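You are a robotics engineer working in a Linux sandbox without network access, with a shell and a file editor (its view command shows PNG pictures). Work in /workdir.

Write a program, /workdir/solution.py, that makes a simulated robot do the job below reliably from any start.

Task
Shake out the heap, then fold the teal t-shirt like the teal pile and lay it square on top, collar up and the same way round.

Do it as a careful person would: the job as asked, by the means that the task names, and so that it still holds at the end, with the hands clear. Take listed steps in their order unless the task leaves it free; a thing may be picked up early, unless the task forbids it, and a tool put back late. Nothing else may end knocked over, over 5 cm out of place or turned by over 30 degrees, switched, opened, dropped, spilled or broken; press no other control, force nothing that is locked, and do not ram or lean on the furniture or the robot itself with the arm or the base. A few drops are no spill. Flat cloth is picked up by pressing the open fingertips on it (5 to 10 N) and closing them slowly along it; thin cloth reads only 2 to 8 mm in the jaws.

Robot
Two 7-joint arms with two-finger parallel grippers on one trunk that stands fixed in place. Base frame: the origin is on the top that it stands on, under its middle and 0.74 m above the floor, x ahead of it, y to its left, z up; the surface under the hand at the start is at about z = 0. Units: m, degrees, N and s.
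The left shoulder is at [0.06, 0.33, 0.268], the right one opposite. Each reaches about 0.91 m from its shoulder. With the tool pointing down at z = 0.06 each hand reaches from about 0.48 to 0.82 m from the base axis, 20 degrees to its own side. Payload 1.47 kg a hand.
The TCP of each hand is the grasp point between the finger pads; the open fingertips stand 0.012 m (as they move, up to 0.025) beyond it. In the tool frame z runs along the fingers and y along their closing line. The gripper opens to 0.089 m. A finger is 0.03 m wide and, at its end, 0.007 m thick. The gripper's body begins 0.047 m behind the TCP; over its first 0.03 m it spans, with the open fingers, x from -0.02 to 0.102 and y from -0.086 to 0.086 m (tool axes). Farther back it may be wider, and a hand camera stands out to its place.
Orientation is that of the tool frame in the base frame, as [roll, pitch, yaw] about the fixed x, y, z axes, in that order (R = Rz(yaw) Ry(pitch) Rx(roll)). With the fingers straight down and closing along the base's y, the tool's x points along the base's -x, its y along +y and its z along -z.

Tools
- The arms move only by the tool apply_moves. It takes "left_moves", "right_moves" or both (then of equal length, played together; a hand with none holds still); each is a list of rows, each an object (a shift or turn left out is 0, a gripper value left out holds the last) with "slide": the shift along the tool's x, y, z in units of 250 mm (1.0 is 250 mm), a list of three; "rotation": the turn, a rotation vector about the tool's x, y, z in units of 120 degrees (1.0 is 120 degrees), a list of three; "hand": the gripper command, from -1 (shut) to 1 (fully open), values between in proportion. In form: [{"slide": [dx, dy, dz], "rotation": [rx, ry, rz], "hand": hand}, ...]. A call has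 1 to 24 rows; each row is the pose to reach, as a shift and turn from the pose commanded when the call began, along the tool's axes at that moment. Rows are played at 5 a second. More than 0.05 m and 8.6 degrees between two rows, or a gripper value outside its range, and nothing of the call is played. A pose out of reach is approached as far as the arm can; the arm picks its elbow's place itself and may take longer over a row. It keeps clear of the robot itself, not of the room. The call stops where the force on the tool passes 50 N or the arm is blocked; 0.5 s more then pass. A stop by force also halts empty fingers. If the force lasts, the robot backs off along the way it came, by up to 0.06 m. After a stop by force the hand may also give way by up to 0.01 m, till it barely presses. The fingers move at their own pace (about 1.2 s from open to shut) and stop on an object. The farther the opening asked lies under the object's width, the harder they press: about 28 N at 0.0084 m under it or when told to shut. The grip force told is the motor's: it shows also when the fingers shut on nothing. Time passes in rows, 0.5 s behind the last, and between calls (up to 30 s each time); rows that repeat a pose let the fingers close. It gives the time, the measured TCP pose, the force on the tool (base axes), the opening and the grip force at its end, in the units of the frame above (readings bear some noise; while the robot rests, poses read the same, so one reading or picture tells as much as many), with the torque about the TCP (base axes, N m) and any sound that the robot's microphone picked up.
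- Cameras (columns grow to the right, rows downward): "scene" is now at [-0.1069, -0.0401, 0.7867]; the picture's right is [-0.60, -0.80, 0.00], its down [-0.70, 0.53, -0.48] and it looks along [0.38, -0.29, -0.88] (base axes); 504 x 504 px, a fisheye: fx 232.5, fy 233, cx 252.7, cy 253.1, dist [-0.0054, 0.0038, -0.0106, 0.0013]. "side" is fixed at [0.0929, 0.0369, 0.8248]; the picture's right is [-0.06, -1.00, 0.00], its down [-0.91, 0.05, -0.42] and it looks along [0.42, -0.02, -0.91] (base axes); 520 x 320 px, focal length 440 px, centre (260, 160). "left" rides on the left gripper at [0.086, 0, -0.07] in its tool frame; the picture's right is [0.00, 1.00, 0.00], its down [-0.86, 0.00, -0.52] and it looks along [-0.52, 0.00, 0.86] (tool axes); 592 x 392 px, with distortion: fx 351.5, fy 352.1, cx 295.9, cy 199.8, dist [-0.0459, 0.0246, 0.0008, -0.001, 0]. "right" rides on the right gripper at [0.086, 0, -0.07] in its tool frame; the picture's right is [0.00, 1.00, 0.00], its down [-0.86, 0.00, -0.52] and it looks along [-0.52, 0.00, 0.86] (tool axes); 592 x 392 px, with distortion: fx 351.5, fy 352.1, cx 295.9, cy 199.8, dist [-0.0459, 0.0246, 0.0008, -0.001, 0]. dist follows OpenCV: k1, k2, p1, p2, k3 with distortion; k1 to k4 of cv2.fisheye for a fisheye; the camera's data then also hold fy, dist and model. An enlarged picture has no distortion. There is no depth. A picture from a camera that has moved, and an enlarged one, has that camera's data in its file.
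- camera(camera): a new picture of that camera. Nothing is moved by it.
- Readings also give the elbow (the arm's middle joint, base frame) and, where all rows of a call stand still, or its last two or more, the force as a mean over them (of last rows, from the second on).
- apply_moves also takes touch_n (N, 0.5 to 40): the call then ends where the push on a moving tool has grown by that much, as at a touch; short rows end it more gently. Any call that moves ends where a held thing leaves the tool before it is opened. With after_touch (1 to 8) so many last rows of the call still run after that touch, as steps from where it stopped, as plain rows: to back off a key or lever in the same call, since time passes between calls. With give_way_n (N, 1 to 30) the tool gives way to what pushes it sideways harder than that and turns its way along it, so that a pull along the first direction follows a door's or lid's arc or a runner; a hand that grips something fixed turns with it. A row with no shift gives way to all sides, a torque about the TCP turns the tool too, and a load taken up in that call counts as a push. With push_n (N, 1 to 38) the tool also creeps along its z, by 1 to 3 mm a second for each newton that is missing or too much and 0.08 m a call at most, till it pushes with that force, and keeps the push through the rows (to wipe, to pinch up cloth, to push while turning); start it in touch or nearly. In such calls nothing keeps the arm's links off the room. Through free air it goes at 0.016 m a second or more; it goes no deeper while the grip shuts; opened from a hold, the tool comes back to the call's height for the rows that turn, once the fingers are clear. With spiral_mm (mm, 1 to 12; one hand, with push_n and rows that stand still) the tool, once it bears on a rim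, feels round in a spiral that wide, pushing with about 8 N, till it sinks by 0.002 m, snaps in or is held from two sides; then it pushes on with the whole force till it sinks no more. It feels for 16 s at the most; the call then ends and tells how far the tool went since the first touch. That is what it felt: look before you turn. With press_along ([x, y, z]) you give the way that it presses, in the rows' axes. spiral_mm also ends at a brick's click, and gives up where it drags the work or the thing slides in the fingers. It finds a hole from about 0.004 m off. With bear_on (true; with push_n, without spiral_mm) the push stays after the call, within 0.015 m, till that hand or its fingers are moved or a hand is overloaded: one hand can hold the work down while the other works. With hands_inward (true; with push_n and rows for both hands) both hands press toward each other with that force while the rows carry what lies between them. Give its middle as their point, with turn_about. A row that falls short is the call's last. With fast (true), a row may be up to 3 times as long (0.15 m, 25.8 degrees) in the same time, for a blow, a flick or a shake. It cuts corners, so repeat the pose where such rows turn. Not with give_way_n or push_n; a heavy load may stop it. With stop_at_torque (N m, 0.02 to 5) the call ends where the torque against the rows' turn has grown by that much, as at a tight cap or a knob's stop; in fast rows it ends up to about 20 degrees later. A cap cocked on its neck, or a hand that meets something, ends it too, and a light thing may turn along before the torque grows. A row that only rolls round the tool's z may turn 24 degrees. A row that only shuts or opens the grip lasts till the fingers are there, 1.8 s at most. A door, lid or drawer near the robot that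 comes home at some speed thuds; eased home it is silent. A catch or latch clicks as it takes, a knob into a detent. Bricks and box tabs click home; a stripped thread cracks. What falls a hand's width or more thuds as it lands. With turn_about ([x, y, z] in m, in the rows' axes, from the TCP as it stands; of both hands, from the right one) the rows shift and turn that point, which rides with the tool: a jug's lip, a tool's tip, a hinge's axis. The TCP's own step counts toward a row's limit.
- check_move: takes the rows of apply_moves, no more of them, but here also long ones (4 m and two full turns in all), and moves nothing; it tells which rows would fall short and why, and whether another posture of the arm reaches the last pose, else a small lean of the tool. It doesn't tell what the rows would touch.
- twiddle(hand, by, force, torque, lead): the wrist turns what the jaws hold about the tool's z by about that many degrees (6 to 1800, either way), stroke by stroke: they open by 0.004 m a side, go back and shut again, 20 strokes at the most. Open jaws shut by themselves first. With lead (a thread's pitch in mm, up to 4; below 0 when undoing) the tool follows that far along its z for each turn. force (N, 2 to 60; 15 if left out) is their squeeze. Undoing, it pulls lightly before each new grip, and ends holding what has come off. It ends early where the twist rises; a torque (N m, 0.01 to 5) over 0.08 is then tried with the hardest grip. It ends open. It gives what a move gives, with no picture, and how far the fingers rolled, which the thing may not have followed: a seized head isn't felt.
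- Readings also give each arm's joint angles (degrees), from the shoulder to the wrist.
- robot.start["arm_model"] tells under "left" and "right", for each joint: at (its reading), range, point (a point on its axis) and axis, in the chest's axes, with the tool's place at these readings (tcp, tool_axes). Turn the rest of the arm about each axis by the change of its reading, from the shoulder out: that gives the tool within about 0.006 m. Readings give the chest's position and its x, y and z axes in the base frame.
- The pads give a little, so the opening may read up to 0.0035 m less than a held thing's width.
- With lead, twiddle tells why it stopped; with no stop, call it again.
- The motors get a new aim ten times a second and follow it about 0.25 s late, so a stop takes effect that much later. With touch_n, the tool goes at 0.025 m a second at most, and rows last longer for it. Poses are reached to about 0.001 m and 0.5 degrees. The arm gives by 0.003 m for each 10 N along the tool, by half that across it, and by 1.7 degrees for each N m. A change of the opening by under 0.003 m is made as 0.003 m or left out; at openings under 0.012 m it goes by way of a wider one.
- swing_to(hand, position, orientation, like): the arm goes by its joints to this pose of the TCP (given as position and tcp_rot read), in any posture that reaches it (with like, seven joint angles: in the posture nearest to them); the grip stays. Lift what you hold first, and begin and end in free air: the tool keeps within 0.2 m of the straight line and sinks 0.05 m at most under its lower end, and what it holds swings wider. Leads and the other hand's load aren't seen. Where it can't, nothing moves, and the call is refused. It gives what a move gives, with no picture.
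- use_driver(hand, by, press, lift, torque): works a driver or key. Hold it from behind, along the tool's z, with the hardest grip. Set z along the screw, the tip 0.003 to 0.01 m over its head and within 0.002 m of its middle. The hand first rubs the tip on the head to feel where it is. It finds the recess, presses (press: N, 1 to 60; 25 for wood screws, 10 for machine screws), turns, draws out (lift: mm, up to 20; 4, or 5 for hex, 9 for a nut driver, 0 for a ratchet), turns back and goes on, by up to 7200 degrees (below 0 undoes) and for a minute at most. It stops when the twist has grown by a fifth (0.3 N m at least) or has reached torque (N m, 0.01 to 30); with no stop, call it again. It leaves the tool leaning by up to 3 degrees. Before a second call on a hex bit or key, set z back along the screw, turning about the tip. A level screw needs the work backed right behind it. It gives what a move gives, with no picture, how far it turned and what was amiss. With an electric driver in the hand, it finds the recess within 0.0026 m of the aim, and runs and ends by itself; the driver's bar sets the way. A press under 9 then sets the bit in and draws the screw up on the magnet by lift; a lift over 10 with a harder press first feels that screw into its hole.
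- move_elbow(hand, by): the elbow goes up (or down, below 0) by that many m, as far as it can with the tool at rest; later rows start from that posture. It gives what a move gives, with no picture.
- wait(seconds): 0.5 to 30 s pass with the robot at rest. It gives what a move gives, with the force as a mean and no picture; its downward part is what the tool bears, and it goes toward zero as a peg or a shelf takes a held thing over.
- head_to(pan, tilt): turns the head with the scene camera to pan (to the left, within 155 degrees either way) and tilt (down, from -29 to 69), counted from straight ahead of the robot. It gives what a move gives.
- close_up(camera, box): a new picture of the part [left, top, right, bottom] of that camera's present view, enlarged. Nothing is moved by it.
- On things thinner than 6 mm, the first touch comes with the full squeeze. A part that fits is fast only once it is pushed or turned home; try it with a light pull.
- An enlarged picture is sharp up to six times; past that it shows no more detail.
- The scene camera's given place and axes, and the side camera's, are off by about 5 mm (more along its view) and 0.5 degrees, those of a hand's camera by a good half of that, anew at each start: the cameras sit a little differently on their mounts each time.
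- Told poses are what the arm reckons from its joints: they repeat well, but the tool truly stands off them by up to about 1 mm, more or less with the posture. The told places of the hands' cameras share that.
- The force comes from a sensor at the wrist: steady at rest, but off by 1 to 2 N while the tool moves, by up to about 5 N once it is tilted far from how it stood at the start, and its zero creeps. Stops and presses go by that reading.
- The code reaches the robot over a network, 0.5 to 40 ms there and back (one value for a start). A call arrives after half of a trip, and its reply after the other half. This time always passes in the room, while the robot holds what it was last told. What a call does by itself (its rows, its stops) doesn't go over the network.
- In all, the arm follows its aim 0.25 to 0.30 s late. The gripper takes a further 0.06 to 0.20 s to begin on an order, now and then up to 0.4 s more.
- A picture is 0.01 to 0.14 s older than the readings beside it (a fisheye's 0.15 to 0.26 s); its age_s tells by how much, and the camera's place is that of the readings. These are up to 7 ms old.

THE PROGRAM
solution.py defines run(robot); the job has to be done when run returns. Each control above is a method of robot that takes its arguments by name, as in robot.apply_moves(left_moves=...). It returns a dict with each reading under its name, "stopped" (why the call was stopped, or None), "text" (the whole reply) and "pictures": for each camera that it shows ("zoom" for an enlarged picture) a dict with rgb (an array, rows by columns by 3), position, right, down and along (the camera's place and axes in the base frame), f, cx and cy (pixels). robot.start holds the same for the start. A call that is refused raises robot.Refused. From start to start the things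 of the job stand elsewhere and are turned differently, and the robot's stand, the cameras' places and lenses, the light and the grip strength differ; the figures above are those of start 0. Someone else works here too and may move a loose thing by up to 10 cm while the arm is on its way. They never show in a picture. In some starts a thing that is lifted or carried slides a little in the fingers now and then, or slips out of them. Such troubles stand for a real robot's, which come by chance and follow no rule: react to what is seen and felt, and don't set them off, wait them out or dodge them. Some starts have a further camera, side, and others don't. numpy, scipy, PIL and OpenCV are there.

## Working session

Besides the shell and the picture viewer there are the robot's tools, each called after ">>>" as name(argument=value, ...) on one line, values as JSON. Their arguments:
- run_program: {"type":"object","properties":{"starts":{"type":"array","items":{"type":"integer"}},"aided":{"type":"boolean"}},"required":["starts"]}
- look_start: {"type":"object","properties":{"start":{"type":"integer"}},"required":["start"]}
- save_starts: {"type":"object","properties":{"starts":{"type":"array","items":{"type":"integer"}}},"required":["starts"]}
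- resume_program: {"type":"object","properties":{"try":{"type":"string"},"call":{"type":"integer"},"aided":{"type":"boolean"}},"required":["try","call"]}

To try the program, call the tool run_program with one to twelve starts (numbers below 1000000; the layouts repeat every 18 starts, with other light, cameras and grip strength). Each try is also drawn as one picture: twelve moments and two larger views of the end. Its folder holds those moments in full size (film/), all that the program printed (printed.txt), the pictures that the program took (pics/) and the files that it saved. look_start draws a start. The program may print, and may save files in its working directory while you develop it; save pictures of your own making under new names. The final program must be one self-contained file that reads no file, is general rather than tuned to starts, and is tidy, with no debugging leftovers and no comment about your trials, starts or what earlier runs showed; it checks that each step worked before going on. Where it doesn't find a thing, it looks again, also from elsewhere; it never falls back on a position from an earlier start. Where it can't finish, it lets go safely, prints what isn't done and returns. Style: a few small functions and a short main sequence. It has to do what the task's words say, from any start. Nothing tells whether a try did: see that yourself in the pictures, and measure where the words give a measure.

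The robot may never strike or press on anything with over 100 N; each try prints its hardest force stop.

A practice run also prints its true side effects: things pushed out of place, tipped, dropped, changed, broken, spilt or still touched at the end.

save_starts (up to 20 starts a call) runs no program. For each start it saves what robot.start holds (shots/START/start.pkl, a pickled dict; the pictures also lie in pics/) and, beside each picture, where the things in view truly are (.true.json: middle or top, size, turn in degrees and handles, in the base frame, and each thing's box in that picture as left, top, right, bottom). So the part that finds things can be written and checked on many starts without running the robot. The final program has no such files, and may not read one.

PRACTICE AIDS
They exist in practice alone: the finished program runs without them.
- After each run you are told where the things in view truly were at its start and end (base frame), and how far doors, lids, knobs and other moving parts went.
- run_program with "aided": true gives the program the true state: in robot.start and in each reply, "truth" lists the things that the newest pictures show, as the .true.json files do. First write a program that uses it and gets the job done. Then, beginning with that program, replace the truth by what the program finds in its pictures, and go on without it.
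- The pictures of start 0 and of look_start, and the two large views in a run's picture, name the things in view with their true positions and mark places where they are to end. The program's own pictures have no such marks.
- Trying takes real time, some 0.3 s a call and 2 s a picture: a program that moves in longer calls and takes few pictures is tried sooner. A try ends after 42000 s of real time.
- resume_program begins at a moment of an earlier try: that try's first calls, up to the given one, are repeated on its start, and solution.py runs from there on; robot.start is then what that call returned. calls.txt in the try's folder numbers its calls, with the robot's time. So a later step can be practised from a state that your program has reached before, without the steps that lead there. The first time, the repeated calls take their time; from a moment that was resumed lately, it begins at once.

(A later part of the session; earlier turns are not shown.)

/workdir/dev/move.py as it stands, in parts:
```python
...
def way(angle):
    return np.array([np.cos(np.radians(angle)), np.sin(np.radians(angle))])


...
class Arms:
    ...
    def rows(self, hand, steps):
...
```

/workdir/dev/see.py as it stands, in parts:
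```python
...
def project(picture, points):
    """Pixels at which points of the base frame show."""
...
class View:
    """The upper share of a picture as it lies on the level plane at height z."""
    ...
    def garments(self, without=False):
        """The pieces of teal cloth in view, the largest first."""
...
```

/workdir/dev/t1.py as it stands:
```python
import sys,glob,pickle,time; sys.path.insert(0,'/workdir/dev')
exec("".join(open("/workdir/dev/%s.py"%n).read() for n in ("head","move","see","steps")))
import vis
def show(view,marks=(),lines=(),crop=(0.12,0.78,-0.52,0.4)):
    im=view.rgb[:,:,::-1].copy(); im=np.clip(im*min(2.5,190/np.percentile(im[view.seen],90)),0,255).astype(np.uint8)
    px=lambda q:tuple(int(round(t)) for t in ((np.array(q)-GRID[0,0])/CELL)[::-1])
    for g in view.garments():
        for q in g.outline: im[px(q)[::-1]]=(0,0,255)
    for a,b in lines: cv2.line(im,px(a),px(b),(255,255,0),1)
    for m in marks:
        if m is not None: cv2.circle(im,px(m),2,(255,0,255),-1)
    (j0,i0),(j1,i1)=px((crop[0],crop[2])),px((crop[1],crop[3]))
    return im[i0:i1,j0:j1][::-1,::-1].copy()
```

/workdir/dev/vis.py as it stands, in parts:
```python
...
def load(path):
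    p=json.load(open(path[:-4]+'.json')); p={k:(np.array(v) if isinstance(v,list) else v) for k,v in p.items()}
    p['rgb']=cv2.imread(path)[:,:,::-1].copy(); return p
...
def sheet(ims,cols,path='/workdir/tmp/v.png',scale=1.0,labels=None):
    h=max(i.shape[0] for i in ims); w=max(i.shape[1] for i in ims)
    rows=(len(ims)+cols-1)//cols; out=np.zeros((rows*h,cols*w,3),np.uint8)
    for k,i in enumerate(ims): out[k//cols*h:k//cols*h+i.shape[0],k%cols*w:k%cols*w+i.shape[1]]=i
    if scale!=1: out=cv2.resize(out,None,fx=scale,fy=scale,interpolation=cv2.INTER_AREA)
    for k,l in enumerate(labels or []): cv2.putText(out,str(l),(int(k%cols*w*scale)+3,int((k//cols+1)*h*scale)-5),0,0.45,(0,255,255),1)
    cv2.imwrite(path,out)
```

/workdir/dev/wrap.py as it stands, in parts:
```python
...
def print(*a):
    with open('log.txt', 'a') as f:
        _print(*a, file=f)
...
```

```bash
cd /workdir && ls runs/016_start8 runs/016_start8/film | head -60 && cat runs/016_start8/log.txt | cut -c1-260; tail -50 runs/016_start8/calls.txt | cut -c1-100
```

```text
runs/016_start8:
calls.txt
film
film.png
log.txt
pics
printed.txt
s001_start_scene.pkl
s003_look_scene.pkl
s007_stack_left.pkl
s008_stack_right.pkl
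s019_stack_scene.pkl
s027_peek_right.pkl
s032_stack_faults_left.pkl
s034_end_scene.pkl
s035_end_scene.pkl
solution.py

runs/016_start8/film:
00_0s.png
01_12s.png
02_29s.png
03_42s.png
04_61s.png
05_75s.png
06_96s.png
07_108s.png
08_122s.png
09_137s.png
10_164s.png
11_171s.png
VARIANT 17 {'in1': 0.004, 'in2': 0.0, 'pull': 0.0, 'hem': 0.006, 'stretch': 0.002, 'half': 0.065, 'splay': 0, 'open': 0.04, 'thick': 0.001, 'push': 7.5, 'slow': False, 'below': 0.011}
RESUMED {'in1': 0.004, 'in2': 0.0, 'pull': 0.0, 'hem': 0.006, 'stretch': 0.004, 'half': 0.048, 'splay': 11, 'open': 0.05, 'thick': 0.001, 'push': 7.5, 'slow': False, 'below': 0.011}
PILE [0.302, 0.169] [21.801, 0.215, 0.178, 0.036, 0.904] head error [0.012, 0.003, 0.0] neck [0.645, -0.073] left 0.077 {'name': 'folded teal t-shirt', 'centre': [0.302, 0.167, 0.031], 'size': [0.189, 0.229, 0.021], 'yaw': -69.0, 'tilt': 0, 'foot_top_z': [0.02
 #2 apply fast t=123.0 real=1763 | [0.33, 0.419, 0.3] w=0.0296 F=[0, 0, 0] [7, -41, -18, 138, -12, 82, 25] | [0.33, -0.539, 0.301] w=0.0296 F=[1, 0, 1] [-17, -28, -17, 130, -8, 77, -59] 
LOOK area 0.071 motif [0.47, -0.12] 0.0092 fault 0.0015 w 0.158 head 32.6 len 0.434 corners [[0.2, -0.192], [0.29, -0.321]] hem [0.085, -0.072] most [0.089, -0.098]
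    truth {'own_corners': [[0.229, -0.243, 0.002], [0.258, -0.28, 0.002], [0.54, -0.1, 0.009], [0.52, -0.064, 0.001]], 'neck': [0.597, -0.048, 0.002], 'top_z': 0.029, 'lies_open': 0.49}
== stack
 #4 swing t=126.3 real=1775 | [0.36, 0.17, 0.271] w=0.0296 F=[0, 0, 0] [22, -27, 5, 135, 2, 72, 149] | [0.33, -0.539, 0.301] w=0.0296 F=[0, 0, 1] [-17, -28, -17, 130, -8, 77, -59] 
 #5 swing t=129.2 real=1786 | [0.36, 0.17, 0.271] w=0.0296 F=[0, 0, 0] [22, -27, 5, 135, 2, 72, 148] | [0.4, -0.399, 0.271] w=0.0296 F=[1, 0, 0] [-14, -25, 2, 134, 1, 71, 45] 
 #6 apply fast t=131.0 real=1793 | [0.384, -0.09, 0.17] w=0.0496 F=[0, 0, 0] [50, 15, 3, 108, -1, 57, 175] | [0.458, -0.204, 0.169] w=0.0496 F=[0, 0, 1] [-4, -6, 21, 133, 3, 52, 73] 
   offset [-0.015, -0.006] agreement 0.96 spot [0.385, -0.089]
   offset [-0.019, -0.006] agreement 0.90 spot [0.458, -0.204]
 #9 apply fast t=132.0 real=1799 | [0.36, -0.082, 0.15] w=0.0496 F=[0, 0, 0] [60, 12, -6, 115, 2, 53, 175] | [0.43, -0.193, 0.1] w=0.0496 F=[1, 0, 1] [-3, -2, 23, 143, 1, 39, 77] 
 #10 apply fast t=133.0 real=1802 | [0.36, -0.082, 0.15] w=0.0496 F=[0, 0, 0] [59, 12, -6, 115, 2, 53, 175] | [0.431, -0.193, 0.069] w=0.0496 F=[1, 0, 1] [-3, 3, 23, 144, -2, 34, 79] 
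 #11 apply t=134.0 real=1811 | [0.36, -0.082, 0.15] w=0.0496 F=[0, 0, 0] [59, 12, -6, 115, 2, 53, 175] | [0.43, -0.192, 0.039] w=0.0496 F=[1, 0, 0] [-2, 8, 22, 144, -6, 28, 83] 
 #12 apply push_n t=137.0 real=1888 | [0.36, -0.082, 0.15] w=0.0496 F=[0, 0, 0] [59, 12, -6, 115, 2, 53, 175] | [0.432, -0.192, 0.03] w=0.0071 F=[1, 0, 7] [-2, 10, 21, 145, -7, 26, 83] 
 #13 apply t=138.2 real=1921 | [0.36, -0.082, 0.15] w=0.0496 F=[0, 0, 0] [59, 12, -6, 115, 2, 53, 175] | [0.436, -0.201, 0.033] w=0.0067 F=[1, -1, 7] [-17, 15, 28, 137, 20, 40, 51] 
 #14 apply fast t=139.2 real=1944 | [0.379, -0.112, 0.069] w=0.0496 F=[0, 0, 1] [59, 26, -5, 110, 3, 44, 175] | [0.436, -0.201, 0.033] w=0.0067 F=[1, -1, 7] [-17, 15, 28, 137, 20, 40, 51] 
 #15 apply t=140.3 real=1973 | [0.379, -0.111, 0.039] w=0.0496 F=[0, 0, 0] [60, 29, -7, 111, 5, 40, 173] | [0.436, -0.201, 0.033] w=0.0067 F=[1, -1, 7] [-17, 15, 28, 137, 20, 40, 51] 
 #16 apply push_n t=143.7 real=2094 | [0.38, -0.114, 0.029] w=0.0067 F=[1, 0, 8] [60, 31, -7, 110, 5, 39, 173] | [0.436, -0.201, 0.033] w=0.0067 F=[1, -1, 7] [-17, 15, 28, 137, 20, 40, 51] 
 #17 apply t=147.0 real=2217 | [0.376, -0.108, 0.315] w=0.0067 F=[0, 0, 0] [65, 3, -11, 102, 2, 64, 176] | [0.433, -0.196, 0.318] w=0.0067 F=[1, 0, 0] [-13, -14, 23, 115, 16, 83, 64] 
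 #18 apply t=150.2 real=2329 | [0.406, 0.267, 0.296] w=0.0067 F=[0, 0, 0] [58, -42, -41, 134, -20, 72, 141] | [0.445, 0.17, 0.294] w=0.0067 F=[0, 0, 1] [23, 32, 40, 71, -12, 77, 127] 
 #20 apply t=153.3 real=2460 | [0.196, 0.184, 0.085] w=0.0067 F=[1, 0, 1] [64, -42, -26, 174, -17, 52, 168] | [0.235, 0.088, 0.085] w=0.0067 F=[2, 1, 2] [-3, 13, 64, 141, 32, 24, 99] 
 #21 apply t=154.4 real=2500 | [0.196, 0.183, 0.123] w=0.0397 F=[0, 0, 0] [60, -48, -19, 171, -11, 62, 166] | [0.235, 0.087, 0.124] w=0.0399 F=[1, 0, 1] [-9, 2, 69, 139, 40, 35, 95] 
 #22 apply t=155.3 real=2509 | [0.22, 0.192, 0.126] w=0.0397 F=[0, 0, 0] [54, -55, -22, 174, -15, 58, 160] | [0.258, 0.096, 0.124] w=0.0399 F=[1, 0, 1] [-3, 9, 63, 134, 17, 35, 114] 
 #23 apply t=156.7 real=2515 | [0.217, 0.202, 0.124] w=0.0000 F=[0, 0, 0] [53, -56, -22, 174, -15, 60, 160] | [0.263, 0.086, 0.125] w=0.0000 F=[1, 0, 1] [-5, 7, 64, 135, 19, 36, 111] 
 #24 apply t=158.5 real=2554 | [0.188, 0.191, 0.12] w=0.0000 F=[0, 0, 0] [58, -55, -17, 175, -12, 63, 166] | [0.233, 0.074, 0.12] w=0.0000 F=[1, 0, 1] [-17, -5, 77, 141, 43, 37, 95] 
 #25 apply fast t=159.2 real=2558 | [0.234, 0.23, 0.22] w=0.0000 F=[-1, -1, 0] [51, -65, -22, 162, -14, 80, 155] | [0.295, 0.079, 0.22] w=0.0000 F=[0, 1, 1] [-23, -14, 74, 123, 30, 58, 104] 
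 #26 apply fast t=160.8 real=2564 | [0.235, 0.23, 0.22] w=0.0000 F=[0, 0, 0] [51, -65, -22, 162, -14, 80, 155] | [0.383, 0.018, 0.114] w=0.0000 F=[0, 0, 1] [-16, 14, 52, 133, 48, 39, 64] 
 #28 apply fast t=162.2 real=2571 | [0.235, 0.23, 0.22] w=0.0000 F=[0, 0, 0] [51, -65, -22, 162, -14, 80, 155] | [0.295, 0.078, 0.221] w=0.0000 F=[1, 0, 1] [-20, -11, 72, 123, 27, 58, 106] 
== stack_faults
 #29 apply fast t=164.0 real=2577 | [0.235, 0.23, 0.22] w=0.0000 F=[0, 0, 0] [51, -65, -22, 162, -14, 80, 155] | [0.331, -0.54, 0.3] w=0.0000 F=[1, -1, 1] [-29, -27, -7, 130, -3, 77, 33] 
 #30 swing t=167.3 real=2590 | [0.36, 0.17, 0.271] w=0.0000 F=[0, 0, 0] [27, -27, 1, 135, 0, 71, 28] | [0.331, -0.54, 0.3] w=0.0000 F=[1, 0, 0] [-29, -27, -7, 130, -3, 76, 33] 
 #31 apply fast t=168.5 real=2594 | [0.336, 0.169, 0.378] w=0.0611 F=[0, 0, 0] [27, -36, 4, 126, -2, 83, 30] | [0.331, -0.54, 0.3] w=0.0000 F=[0, 0, 0] [-29, -27, -7, 130, -3, 76, 33] 
 #33 apply fast t=170.8 real=2603 | [0.33, 0.42, 0.299] w=0.0888 F=[0, 0, 0] [17, -44, -25, 138, -17, 84, 1] | [0.331, -0.54, 0.3] w=0.0000 F=[1, 0, 0] [-29, -27, -7, 130, -3, 76, 33] 
On the pile ['it sticks out by 2.6 cm']
END neck [0.091, -0.014, 0.043] corners [[-0.123, -0.069, 0.052], [0.078, -0.102, 0.059], [0.082, 0.089, 0.051], [-0.116, 0.086, 0.068]] own [[0.051, 0.038, 0.047], [0.047, -0.026, 0.046], [0.034, -0.025, 0.058], [0.027, 0.006, 0.049]] 0.08
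60 97.5 s apply_moves
61 97.5 s close_up
62 99.8 s swing_to
63 101.8 s swing_to
64 104.4 s apply_moves
65 104.5 s camera
66 104.5 s camera
67 106.6 s apply_moves
68 107.7 s apply_moves
69 114.1 s apply_moves
70 116.4 s apply_moves
71 118.8 s apply_moves
72 119.8 s apply_moves
73 121.9 s apply_moves
74 121.9 s camera
75 122.0 s close_up
76 123.0 s apply_moves
77 123.1 s close_up
78 126.3 s swing_to
79 129.2 s swing_to
80 131.0 s apply_moves
81 131.0 s camera
82 131.1 s camera
83 132.0 s apply_moves
84 133.0 s apply_moves
85 134.0 s apply_moves
86 137.0 s apply_moves
87 138.2 s apply_moves
88 139.2 s apply_moves
89 140.3 s apply_moves
90 143.7 s apply_moves
91 147.0 s apply_moves
92 150.2 s apply_moves
93 150.3 s close_up
94 153.3 s apply_moves
95 154.4 s apply_moves
96 155.3 s apply_moves
97 156.7 s apply_moves
98 158.5 s apply_moves
99 159.2 s apply_moves
100 160.8 s apply_moves
101 160.9 s camera
102 162.2 s apply_moves
103 164.0 s apply_moves
104 167.3 s swing_to
105 168.5 s apply_moves
106 168.5 s camera
107 170.8 s apply_moves
108 170.8 s camera
109 170.8 s close_up
```

View /workdir/runs/016_start8/film.png

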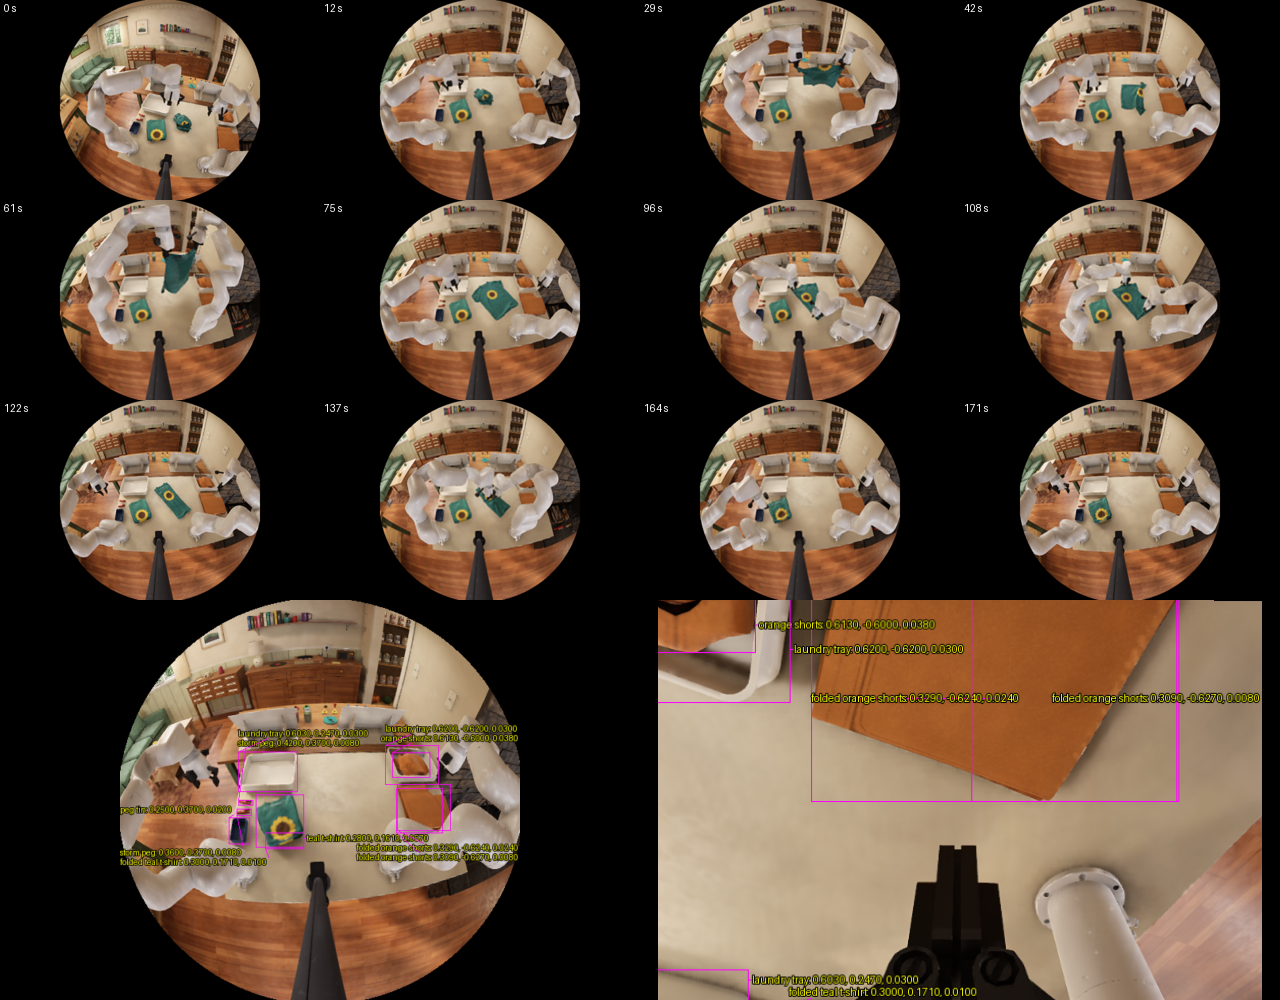

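```bash
cd /workdir && python dev/t9.py 016 015_start8 016_start8 && python - <<'E'
import pickle,glob,cv2,numpy as np
a=cv2.imread('tmp/v.png')
ims=[]
for f in ['runs/016_start8/s027_peek_right.pkl','runs/016_start8/s035_end_scene.pkl','runs/016_start8/s032_stack_faults_left.pkl','runs/016_start8/s019_stack_scene.pkl']:
    p=pickle.load(open(f,'rb'))[0]; im=p['rgb'][:,:,::-1]; print(im.shape)
    ims.append(cv2.resize(im,(640,int(640*im.shape[0]/im.shape[1]))))
H=lambda l:np.hstack([cv2.copyMakeBorder(i,0,max(j.shape[0] for j in l)-i.shape[0],0,0,0) for i in l])
b=H([ims[0],ims[2]]); c=H([ims[1],ims[3]])
a=cv2.copyMakeBorder(a,0,0,0,max(0,1280-a.shape[1]),0)[:,:1280]
cv2.imwrite('tmp/v.png',np.vstack([a,b,c]))
E
```

```text
(392, 592, 3)
(504, 504, 3)
(392, 592, 3)
(504, 504, 3)
```

View /workdir/tmp/v.png

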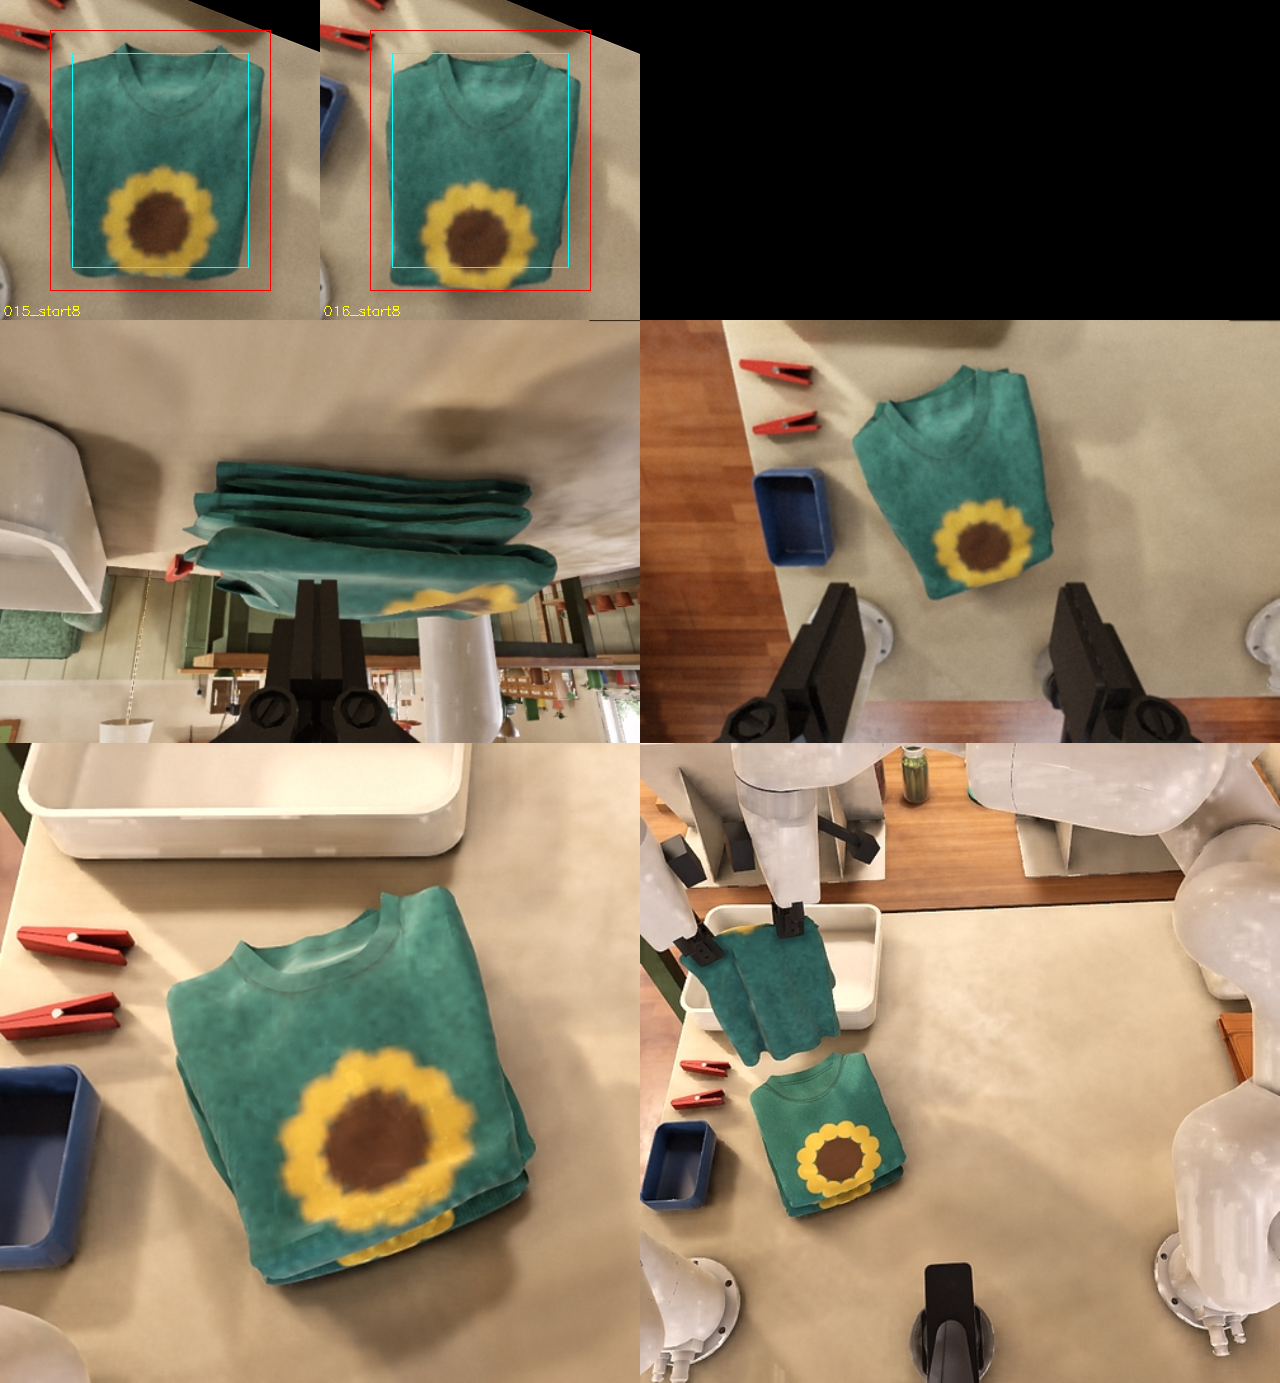

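```bash
cd /workdir; for d in runs/015_start*; do echo $d; grep -h "VARIANT\|^LOOK\|^== \|^END\|offset" $d/log.txt | cut -c1-230 | tail -17; done; cat dev/sheet.py dev/t1.py
```

```text
runs/015_start0
LOOK area 0.087 motif False 0.0000
== shake_out
   offset [-0.002, -0.002] agreement 0.97 spot [0.32, 0.003]
   offset [-0.002, 0.0] agreement 0.97 spot [0.58, -0.316]
LOOK area 0.095 motif False 0.0000 fault 0.0025 w 0.322 head -101.7 len 0.308 corners [[0.626, -0.003], [0.307, 0.041]] hem [0.156, -0.165] most [0.22, -0.231]
== lay_flat
   offset [-0.016, -0.001] agreement 0.99 spot [0.605, -0.015]
   offset [-0.01, 0.0] agreement 0.98 spot [0.322, 0.024]
LOOK area 0.139 motif [0.485, -0.184] 0.0093 fault 0.0021 w 0.315 head 27.0 len 0.438 corners [[0.187, -0.166], [0.348, -0.438]] hem [0.151, -0.164] most [0.21, -0.197]
== tuck 1
   offset [-0.01, -0.005] agreement 0.97 spot [0.572, -0.044]
   offset [-0.012, 0.001] agreement 0.98 spot [0.245, -0.221]
LOOK area 0.105 motif [0.461, -0.118] 0.0091 fault 0.0010 w 0.236 head 29.9 len 0.437 corners [[0.189, -0.168], [0.305, -0.373]] hem [0.092, -0.144] most [0.096, -0.207]
== tuck -1
   offset [-0.014, 0.003] agreement 0.96 spot [0.619, -0.129]
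   offset [-0.012, 0.002] agreement 0.98 spot [0.293, -0.307]
END neck [0.357, -0.133, 0.002] corners [[0.13, -0.501, 0.021], [0.406, -0.189, 0.013], [0.288, -0.08, 0.012], [-0.003, -0.377, 0.007]] own [[0.04, -0.41, 0.002], [0.126, -0.482, 0.003], [0.325, -0.23, 0.008], [0.298, -0.197, 0.00
runs/015_start11
== lay_flat
   offset [-0.008, 0.002] agreement 0.99 spot [0.356, -0.071]
   offset [-0.006, -0.002] agreement 0.99 spot [0.398, -0.351]
LOOK area 0.140 motif [0.486, -0.173] 0.0095 fault 0.0011 w 0.313 head 29.2 len 0.438 corners [[0.187, -0.164], [0.347, -0.434]] hem [0.154, -0.159] most [0.215, -0.208]
== tuck 1
   offset [-0.004, 0.0] agreement 0.98 spot [0.566, -0.031]
   offset [-0.01, 0.006] agreement 0.99 spot [0.246, -0.221]
LOOK area 0.107 motif [0.458, -0.106] 0.0091 fault 0.0008 w 0.230 head 31.0 len 0.435 corners [[0.19, -0.167], [0.308, -0.365]] hem [0.086, -0.145] most [0.088, -0.233]
== tuck -1
   offset [-0.01, 0.008] agreement 0.97 spot [0.615, -0.115]
   offset [-0.01, 0.004] agreement 0.98 spot [0.293, -0.298]
LOOK area 0.071 motif [0.473, -0.119] 0.0102 fault 0.0013 w 0.174 head 32.4 len 0.434 corners [[0.194, -0.175], [0.286, -0.322]] hem [0.103, -0.071] most [0.104, -0.085]
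== stack
   offset [-0.014, 0.0] agreement 0.97 spot [0.382, -0.087]
   offset [-0.012, 0.003] agreement 0.85 spot [0.452, -0.196]
== stack_faults
END neck [0.102, -0.013, 0.043] corners [[0.081, -0.119, 0.046], [0.092, 0.09, 0.065], [-0.122, 0.079, 0.058], [-0.119, -0.084, 0.052]] own [[0.075, 0.079, 0.046], [0.061, -0.095, 0.043], [0.043, -0.01, 0.056], [0.034, 0.013, 0.05
runs/015_start16
== lay_flat
   offset [-0.012, -0.002] agreement 0.99 spot [0.36, -0.078]
   offset [-0.01, -0.003] agreement 0.98 spot [0.394, -0.361]
LOOK area 0.139 motif [0.495, -0.173] 0.0091 fault 0.0010 w 0.316 head 29.7 len 0.438 corners [[0.195, -0.17], [0.35, -0.445]] hem [0.152, -0.164] most [0.19, -0.206]
== tuck 1
   offset [-0.009, 0.003] agreement 0.99 spot [0.573, -0.041]
   offset [-0.009, 0.005] agreement 0.97 spot [0.256, -0.232]
LOOK area 0.103 motif [0.471, -0.105] 0.0082 fault 0.0011 w 0.226 head 31.6 len 0.435 corners [[0.206, -0.18], [0.327, -0.371]] hem [0.076, -0.15] most [0.081, -0.231]
== tuck -1
   offset [-0.016, 0.01] agreement 0.96 spot [0.626, -0.114]
   offset [-0.009, 0.002] agreement 0.97 spot [0.308, -0.299]
LOOK area 0.073 motif [0.492, -0.131] 0.0090 fault 0.0023 w 0.194 head 34.9 len 0.430 corners [[0.207, -0.187], [0.318, -0.346]] hem [0.117, -0.077] most [0.111, -0.094]
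== stack
   offset [-0.019, 0.0] agreement 0.97 spot [0.4, -0.102]
   offset [-0.015, 0.001] agreement 0.87 spot [0.475, -0.209]
== stack_faults
END neck [0.099, -0.016, 0.043] corners [[-0.11, -0.085, 0.058], [0.096, -0.095, 0.057], [0.085, 0.103, 0.047], [-0.117, 0.087, 0.047]] own [[0.065, 0.07, 0.045], [0.067, -0.075, 0.047], [0.018, -0.017, 0.054], [0.046, 0.029, 0.05
runs/015_start17
== lay_flat
   offset [-0.012, 0.002] agreement 0.99 spot [0.374, -0.082]
   offset [-0.011, -0.002] agreement 0.98 spot [0.393, -0.366]
LOOK area 0.142 motif [0.487, -0.177] 0.0090 fault 0.0012 w 0.313 head 29.9 len 0.438 corners [[0.187, -0.177], [0.342, -0.448]] hem [0.149, -0.163] most [0.197, -0.204]
== tuck 1
   offset [-0.005, 0.005] agreement 0.98 spot [0.563, -0.039]
   offset [-0.006, 0.004] agreement 0.98 spot [0.245, -0.233]
LOOK area 0.105 motif [0.462, -0.111] 0.0084 fault 0.0012 w 0.222 head 29.5 len 0.437 corners [[0.2, -0.186], [0.308, -0.38]] hem [0.064, -0.158] most [0.089, -0.237]
== tuck -1
   offset [-0.011, 0.015] agreement 0.97 spot [0.616, -0.126]
   offset [-0.008, 0.006] agreement 0.97 spot [0.289, -0.301]
LOOK area 0.071 motif [0.477, -0.133] 0.0096 fault 0.0012 w 0.165 head 31.0 len 0.434 corners [[0.208, -0.192], [0.288, -0.336]] hem [0.088, -0.077] most [0.093, -0.085]
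== stack
   offset [-0.014, 0.006] agreement 0.97 spot [0.389, -0.102]
   offset [-0.014, 0.004] agreement 0.89 spot [0.456, -0.214]
== stack_faults
END neck [0.097, -0.003, 0.043] corners [[0.082, -0.106, 0.057], [0.085, 0.102, 0.059], [-0.111, 0.086, 0.057], [-0.116, -0.077, 0.058]] own [[0.062, 0.047, 0.049], [0.065, -0.06, 0.049], [0.036, -0.002, 0.055], [0.054, 0.012, 0.0
runs/015_start7
== lay_flat
   offset [-0.004, -0.001] agreement 0.99 spot [0.636, 0.034]
   offset [-0.01, -0.002] agreement 0.99 spot [0.352, 0.059]
LOOK area 0.142 motif [0.48, -0.056] 0.0091 fault 0.0010 w 0.317 head 30.8 len 0.429 corners [[0.184, -0.054], [0.351, -0.323]] hem [0.153, -0.163] most [0.217, -0.242]
== tuck 1
   offset [0.0, -0.004] agreement 0.98 spot [0.554, 0.082]
   offset [-0.01, -0.004] agreement 0.98 spot [0.246, -0.112]
LOOK area 0.106 motif [0.451, 0.008] 0.0090 fault 0.0011 w 0.231 head 31.1 len 0.432 corners [[0.185, -0.061], [0.308, -0.257]] hem [0.078, -0.152] most [0.083, -0.249]
== tuck -1
   offset [-0.008, 0.006] agreement 0.94 spot [0.605, -0.002]
   offset [-0.01, -0.004] agreement 0.97 spot [0.288, -0.183]
LOOK area 0.070 motif [0.473, -0.013] 0.0097 fault 0.0014 w 0.180 head 31.3 len 0.426 corners [[0.199, -0.067], [0.292, -0.221]] hem [0.096, -0.084] most [0.095, -0.085]
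== stack
   offset [-0.01, -0.004] agreement 0.96 spot [0.386, 0.017]
   offset [-0.012, -0.003] agreement 0.86 spot [0.454, -0.094]
== stack_faults
END neck [0.089, -0.003, 0.043] corners [[0.085, -0.101, 0.053], [0.084, 0.093, 0.056], [-0.121, 0.083, 0.058], [-0.112, -0.094, 0.054]] own [[0.048, 0.025, 0.061], [0.069, -0.057, 0.048], [0.031, -0.005, 0.047], [0.023, 0.017, 0.
runs/015_start8
== lay_flat
   offset [-0.01, -0.004] agreement 0.99 spot [0.611, -0.066]
   offset [-0.012, -0.004] agreement 0.97 spot [0.338, -0.044]
LOOK area 0.138 motif [0.481, -0.156] 0.0091 fault 0.0021 w 0.309 head 31.9 len 0.435 corners [[0.19, -0.162], [0.353, -0.424]] hem [0.148, -0.16] most [0.197, -0.218]
== tuck 1
   offset [-0.007, -0.007] agreement 0.96 spot [0.555, -0.019]
   offset [-0.012, -0.006] agreement 0.97 spot [0.251, -0.219]
LOOK area 0.099 motif [0.45, -0.092] 0.0086 fault 0.0016 w 0.219 head 29.7 len 0.434 corners [[0.197, -0.171], [0.308, -0.359]] hem [0.058, -0.161] most [0.085, -0.205]
== tuck -1
   offset [-0.011, 0.0] agreement 0.93 spot [0.607, -0.105]
   offset [-0.015, -0.006] agreement 0.97 spot [0.286, -0.278]
LOOK area 0.070 motif [0.47, -0.119] 0.0093 fault 0.0015 w 0.157 head 32.7 len 0.433 corners [[0.2, -0.191], [0.29, -0.32]] hem [0.085, -0.072] most [0.089, -0.098]
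== stack
   offset [-0.015, -0.007] agreement 0.96 spot [0.383, -0.093]
   offset [-0.019, -0.006] agreement 0.90 spot [0.453, -0.203]
== stack_faults
END neck [0.103, -0.012, 0.043] corners [[-0.115, -0.081, 0.052], [0.089, -0.106, 0.053], [0.085, 0.111, 0.049], [-0.107, 0.088, 0.062]] own [[0.055, 0.055, 0.047], [0.058, -0.042, 0.052], [0.032, -0.003, 0.055], [0.046, 0.015, 0.
"""sheet.py 'glob,glob' cols [x0 x1 y0 y1 res z]: rectified views of logged pictures; raw pictures with 'raw'"""
import sys; sys.path.insert(0,'/workdir/dev')
from vis import *
fs=[]
for g in sys.argv[1].split(','): fs+=sorted(glob.glob('/workdir/runs/'+g+'.pkl'))
cols=int(sys.argv[2]); raw=sys.argv[3:4]==['raw']
a=[float(v) for v in sys.argv[3+raw:]] or [0.12,0.76,-0.5,0.2,0.002]
ims=[];labels=[]
for f in fs:
    p,t,r=pickle.load(open(f,'rb'))
    s=[x for x in (t or []) if x['name']=='teal t-shirt']
    im=cv2.resize(p['rgb'][:,:,::-1],None,fx=a[0],fy=a[0]) if raw else top(p,*a[:5],z=a[5] if len(a)>5 else 0.004,marks=(s[0]['own_corners']+[s[0]['neck']]) if s else ())
    ims.append(np.clip(im.astype(np.float32)*min(2.5,190/np.percentile(im,90)),0,255).astype(np.uint8)); labels.append(f.split('start',1)[-1][:-4])
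sheet(ims,cols,labels=labels)
import sys,glob,pickle,time; sys.path.insert(0,'/workdir/dev')
exec("".join(open("/workdir/dev/%s.py"%n).read() for n in ("head","move","see","steps")))
import vis
def show(view,marks=(),lines=(),crop=(0.12,0.78,-0.52,0.4)):
    im=view.rgb[:,:,::-1].copy(); im=np.clip(im*min(2.5,190/np.percentile(im[view.seen],90)),0,255).astype(np.uint8)
    px=lambda q:tuple(int(round(t)) for t in ((np.array(q)-GRID[0,0])/CELL)[::-1])
    for g in view.garments():
        for q in g.outline: im[px(q)[::-1]]=(0,0,255)
    for a,b in lines: cv2.line(im,px(a),px(b),(255,255,0),1)
    for m in marks:
        if m is not None: cv2.circle(im,px(m),2,(255,0,255),-1)
    (j0,i0),(j1,i1)=px((crop[0],crop[2])),px((crop[1],crop[3]))
    return im[i0:i1,j0:j1][::-1,::-1].copy()
```

```bash
cd /workdir && grep -h VARIANT runs/015_start*/log.txt | cut -c1-200; cat > dev/t10.py <<'E'
"""t10.py RUN starts: last three looks (flat, one side tucked, strip), rotated upright round the print"""
exec(open('/workdir/dev/t1.py').read())
import re
run=sys.argv[1]; rows=[[],[],[]]; labels=[[],[],[]]
for s in sys.argv[2:]:
    d='/workdir/runs/%s_start%s/'%(run,s); log=open(d+'log.txt').read()
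    he=np.array(eval(re.search(r'head error (\[.*?\])',log).group(1)))
    fs=sorted(glob.glob(d+'*look_scene.pkl'))[-3:]
    for k,f in enumerate(fs):
        p,t,r=pickle.load(open(f,'rb')); p=dict(p,position=p['position']+he)
        v=View(p); gs=[g for g in v.garments() if g.area>0.055]
        if not gs: continue
        g=gs[0]; c=g.motif if g.motif is not None else g.middle
        a=np.arange(0.22,-0.3,-0.0015); b=np.arange(0.24 if k<2 else 0.15,-0.24 if k<2 else -0.15,-0.0015); 
        b=np.arange(0.19,-0.25,-0.0015)
        U,V=np.meshgrid(a,b,indexing='ij'); Pn=c+U[...,None]*way(30)+V[...,None]*way(120)
        uv=project(p,np.dstack([Pn,np.full(U.shape,0.006)])).astype(np.float32)
        im=cv2.remap(p['rgb'][:,:,::-1].copy(),uv,None,cv2.INTER_CUBIC)
        im=np.clip(im*min(2.5,190/np.percentile(im,90)),0,255).astype(np.uint8)
        rows[k].append(im); labels[k].append(s)
vis.sheet(sum(rows,[]),len(rows[0]),labels=sum(labels,[]))
E
python dev/t10.py 015 7 8 11 16 17
```

```text
VARIANT 0 {'in1': 0.004, 'in2': 0.0, 'pull': 0.004, 'hem': 0.009, 'stretch': 0.003}
VARIANT 11 {'in1': 0.004, 'in2': 0.0, 'pull': 0.004, 'hem': 0.009, 'stretch': 0.003}
VARIANT 16 {'in1': 0.012, 'in2': 0.0, 'pull': 0.024, 'hem': 0.009, 'stretch': 0.0}
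VARIANT 17 {'in1': 0.008, 'in2': 0.0, 'pull': 0.014, 'hem': 0.009, 'stretch': 0.003}
VARIANT 7 {'in1': 0.008, 'in2': 0.0, 'pull': 0.014, 'hem': 0.009, 'stretch': 0.003}
VARIANT 8 {'in1': 0.012, 'in2': 0.0, 'pull': 0.024, 'hem': 0.009, 'stretch': 0.0}
```

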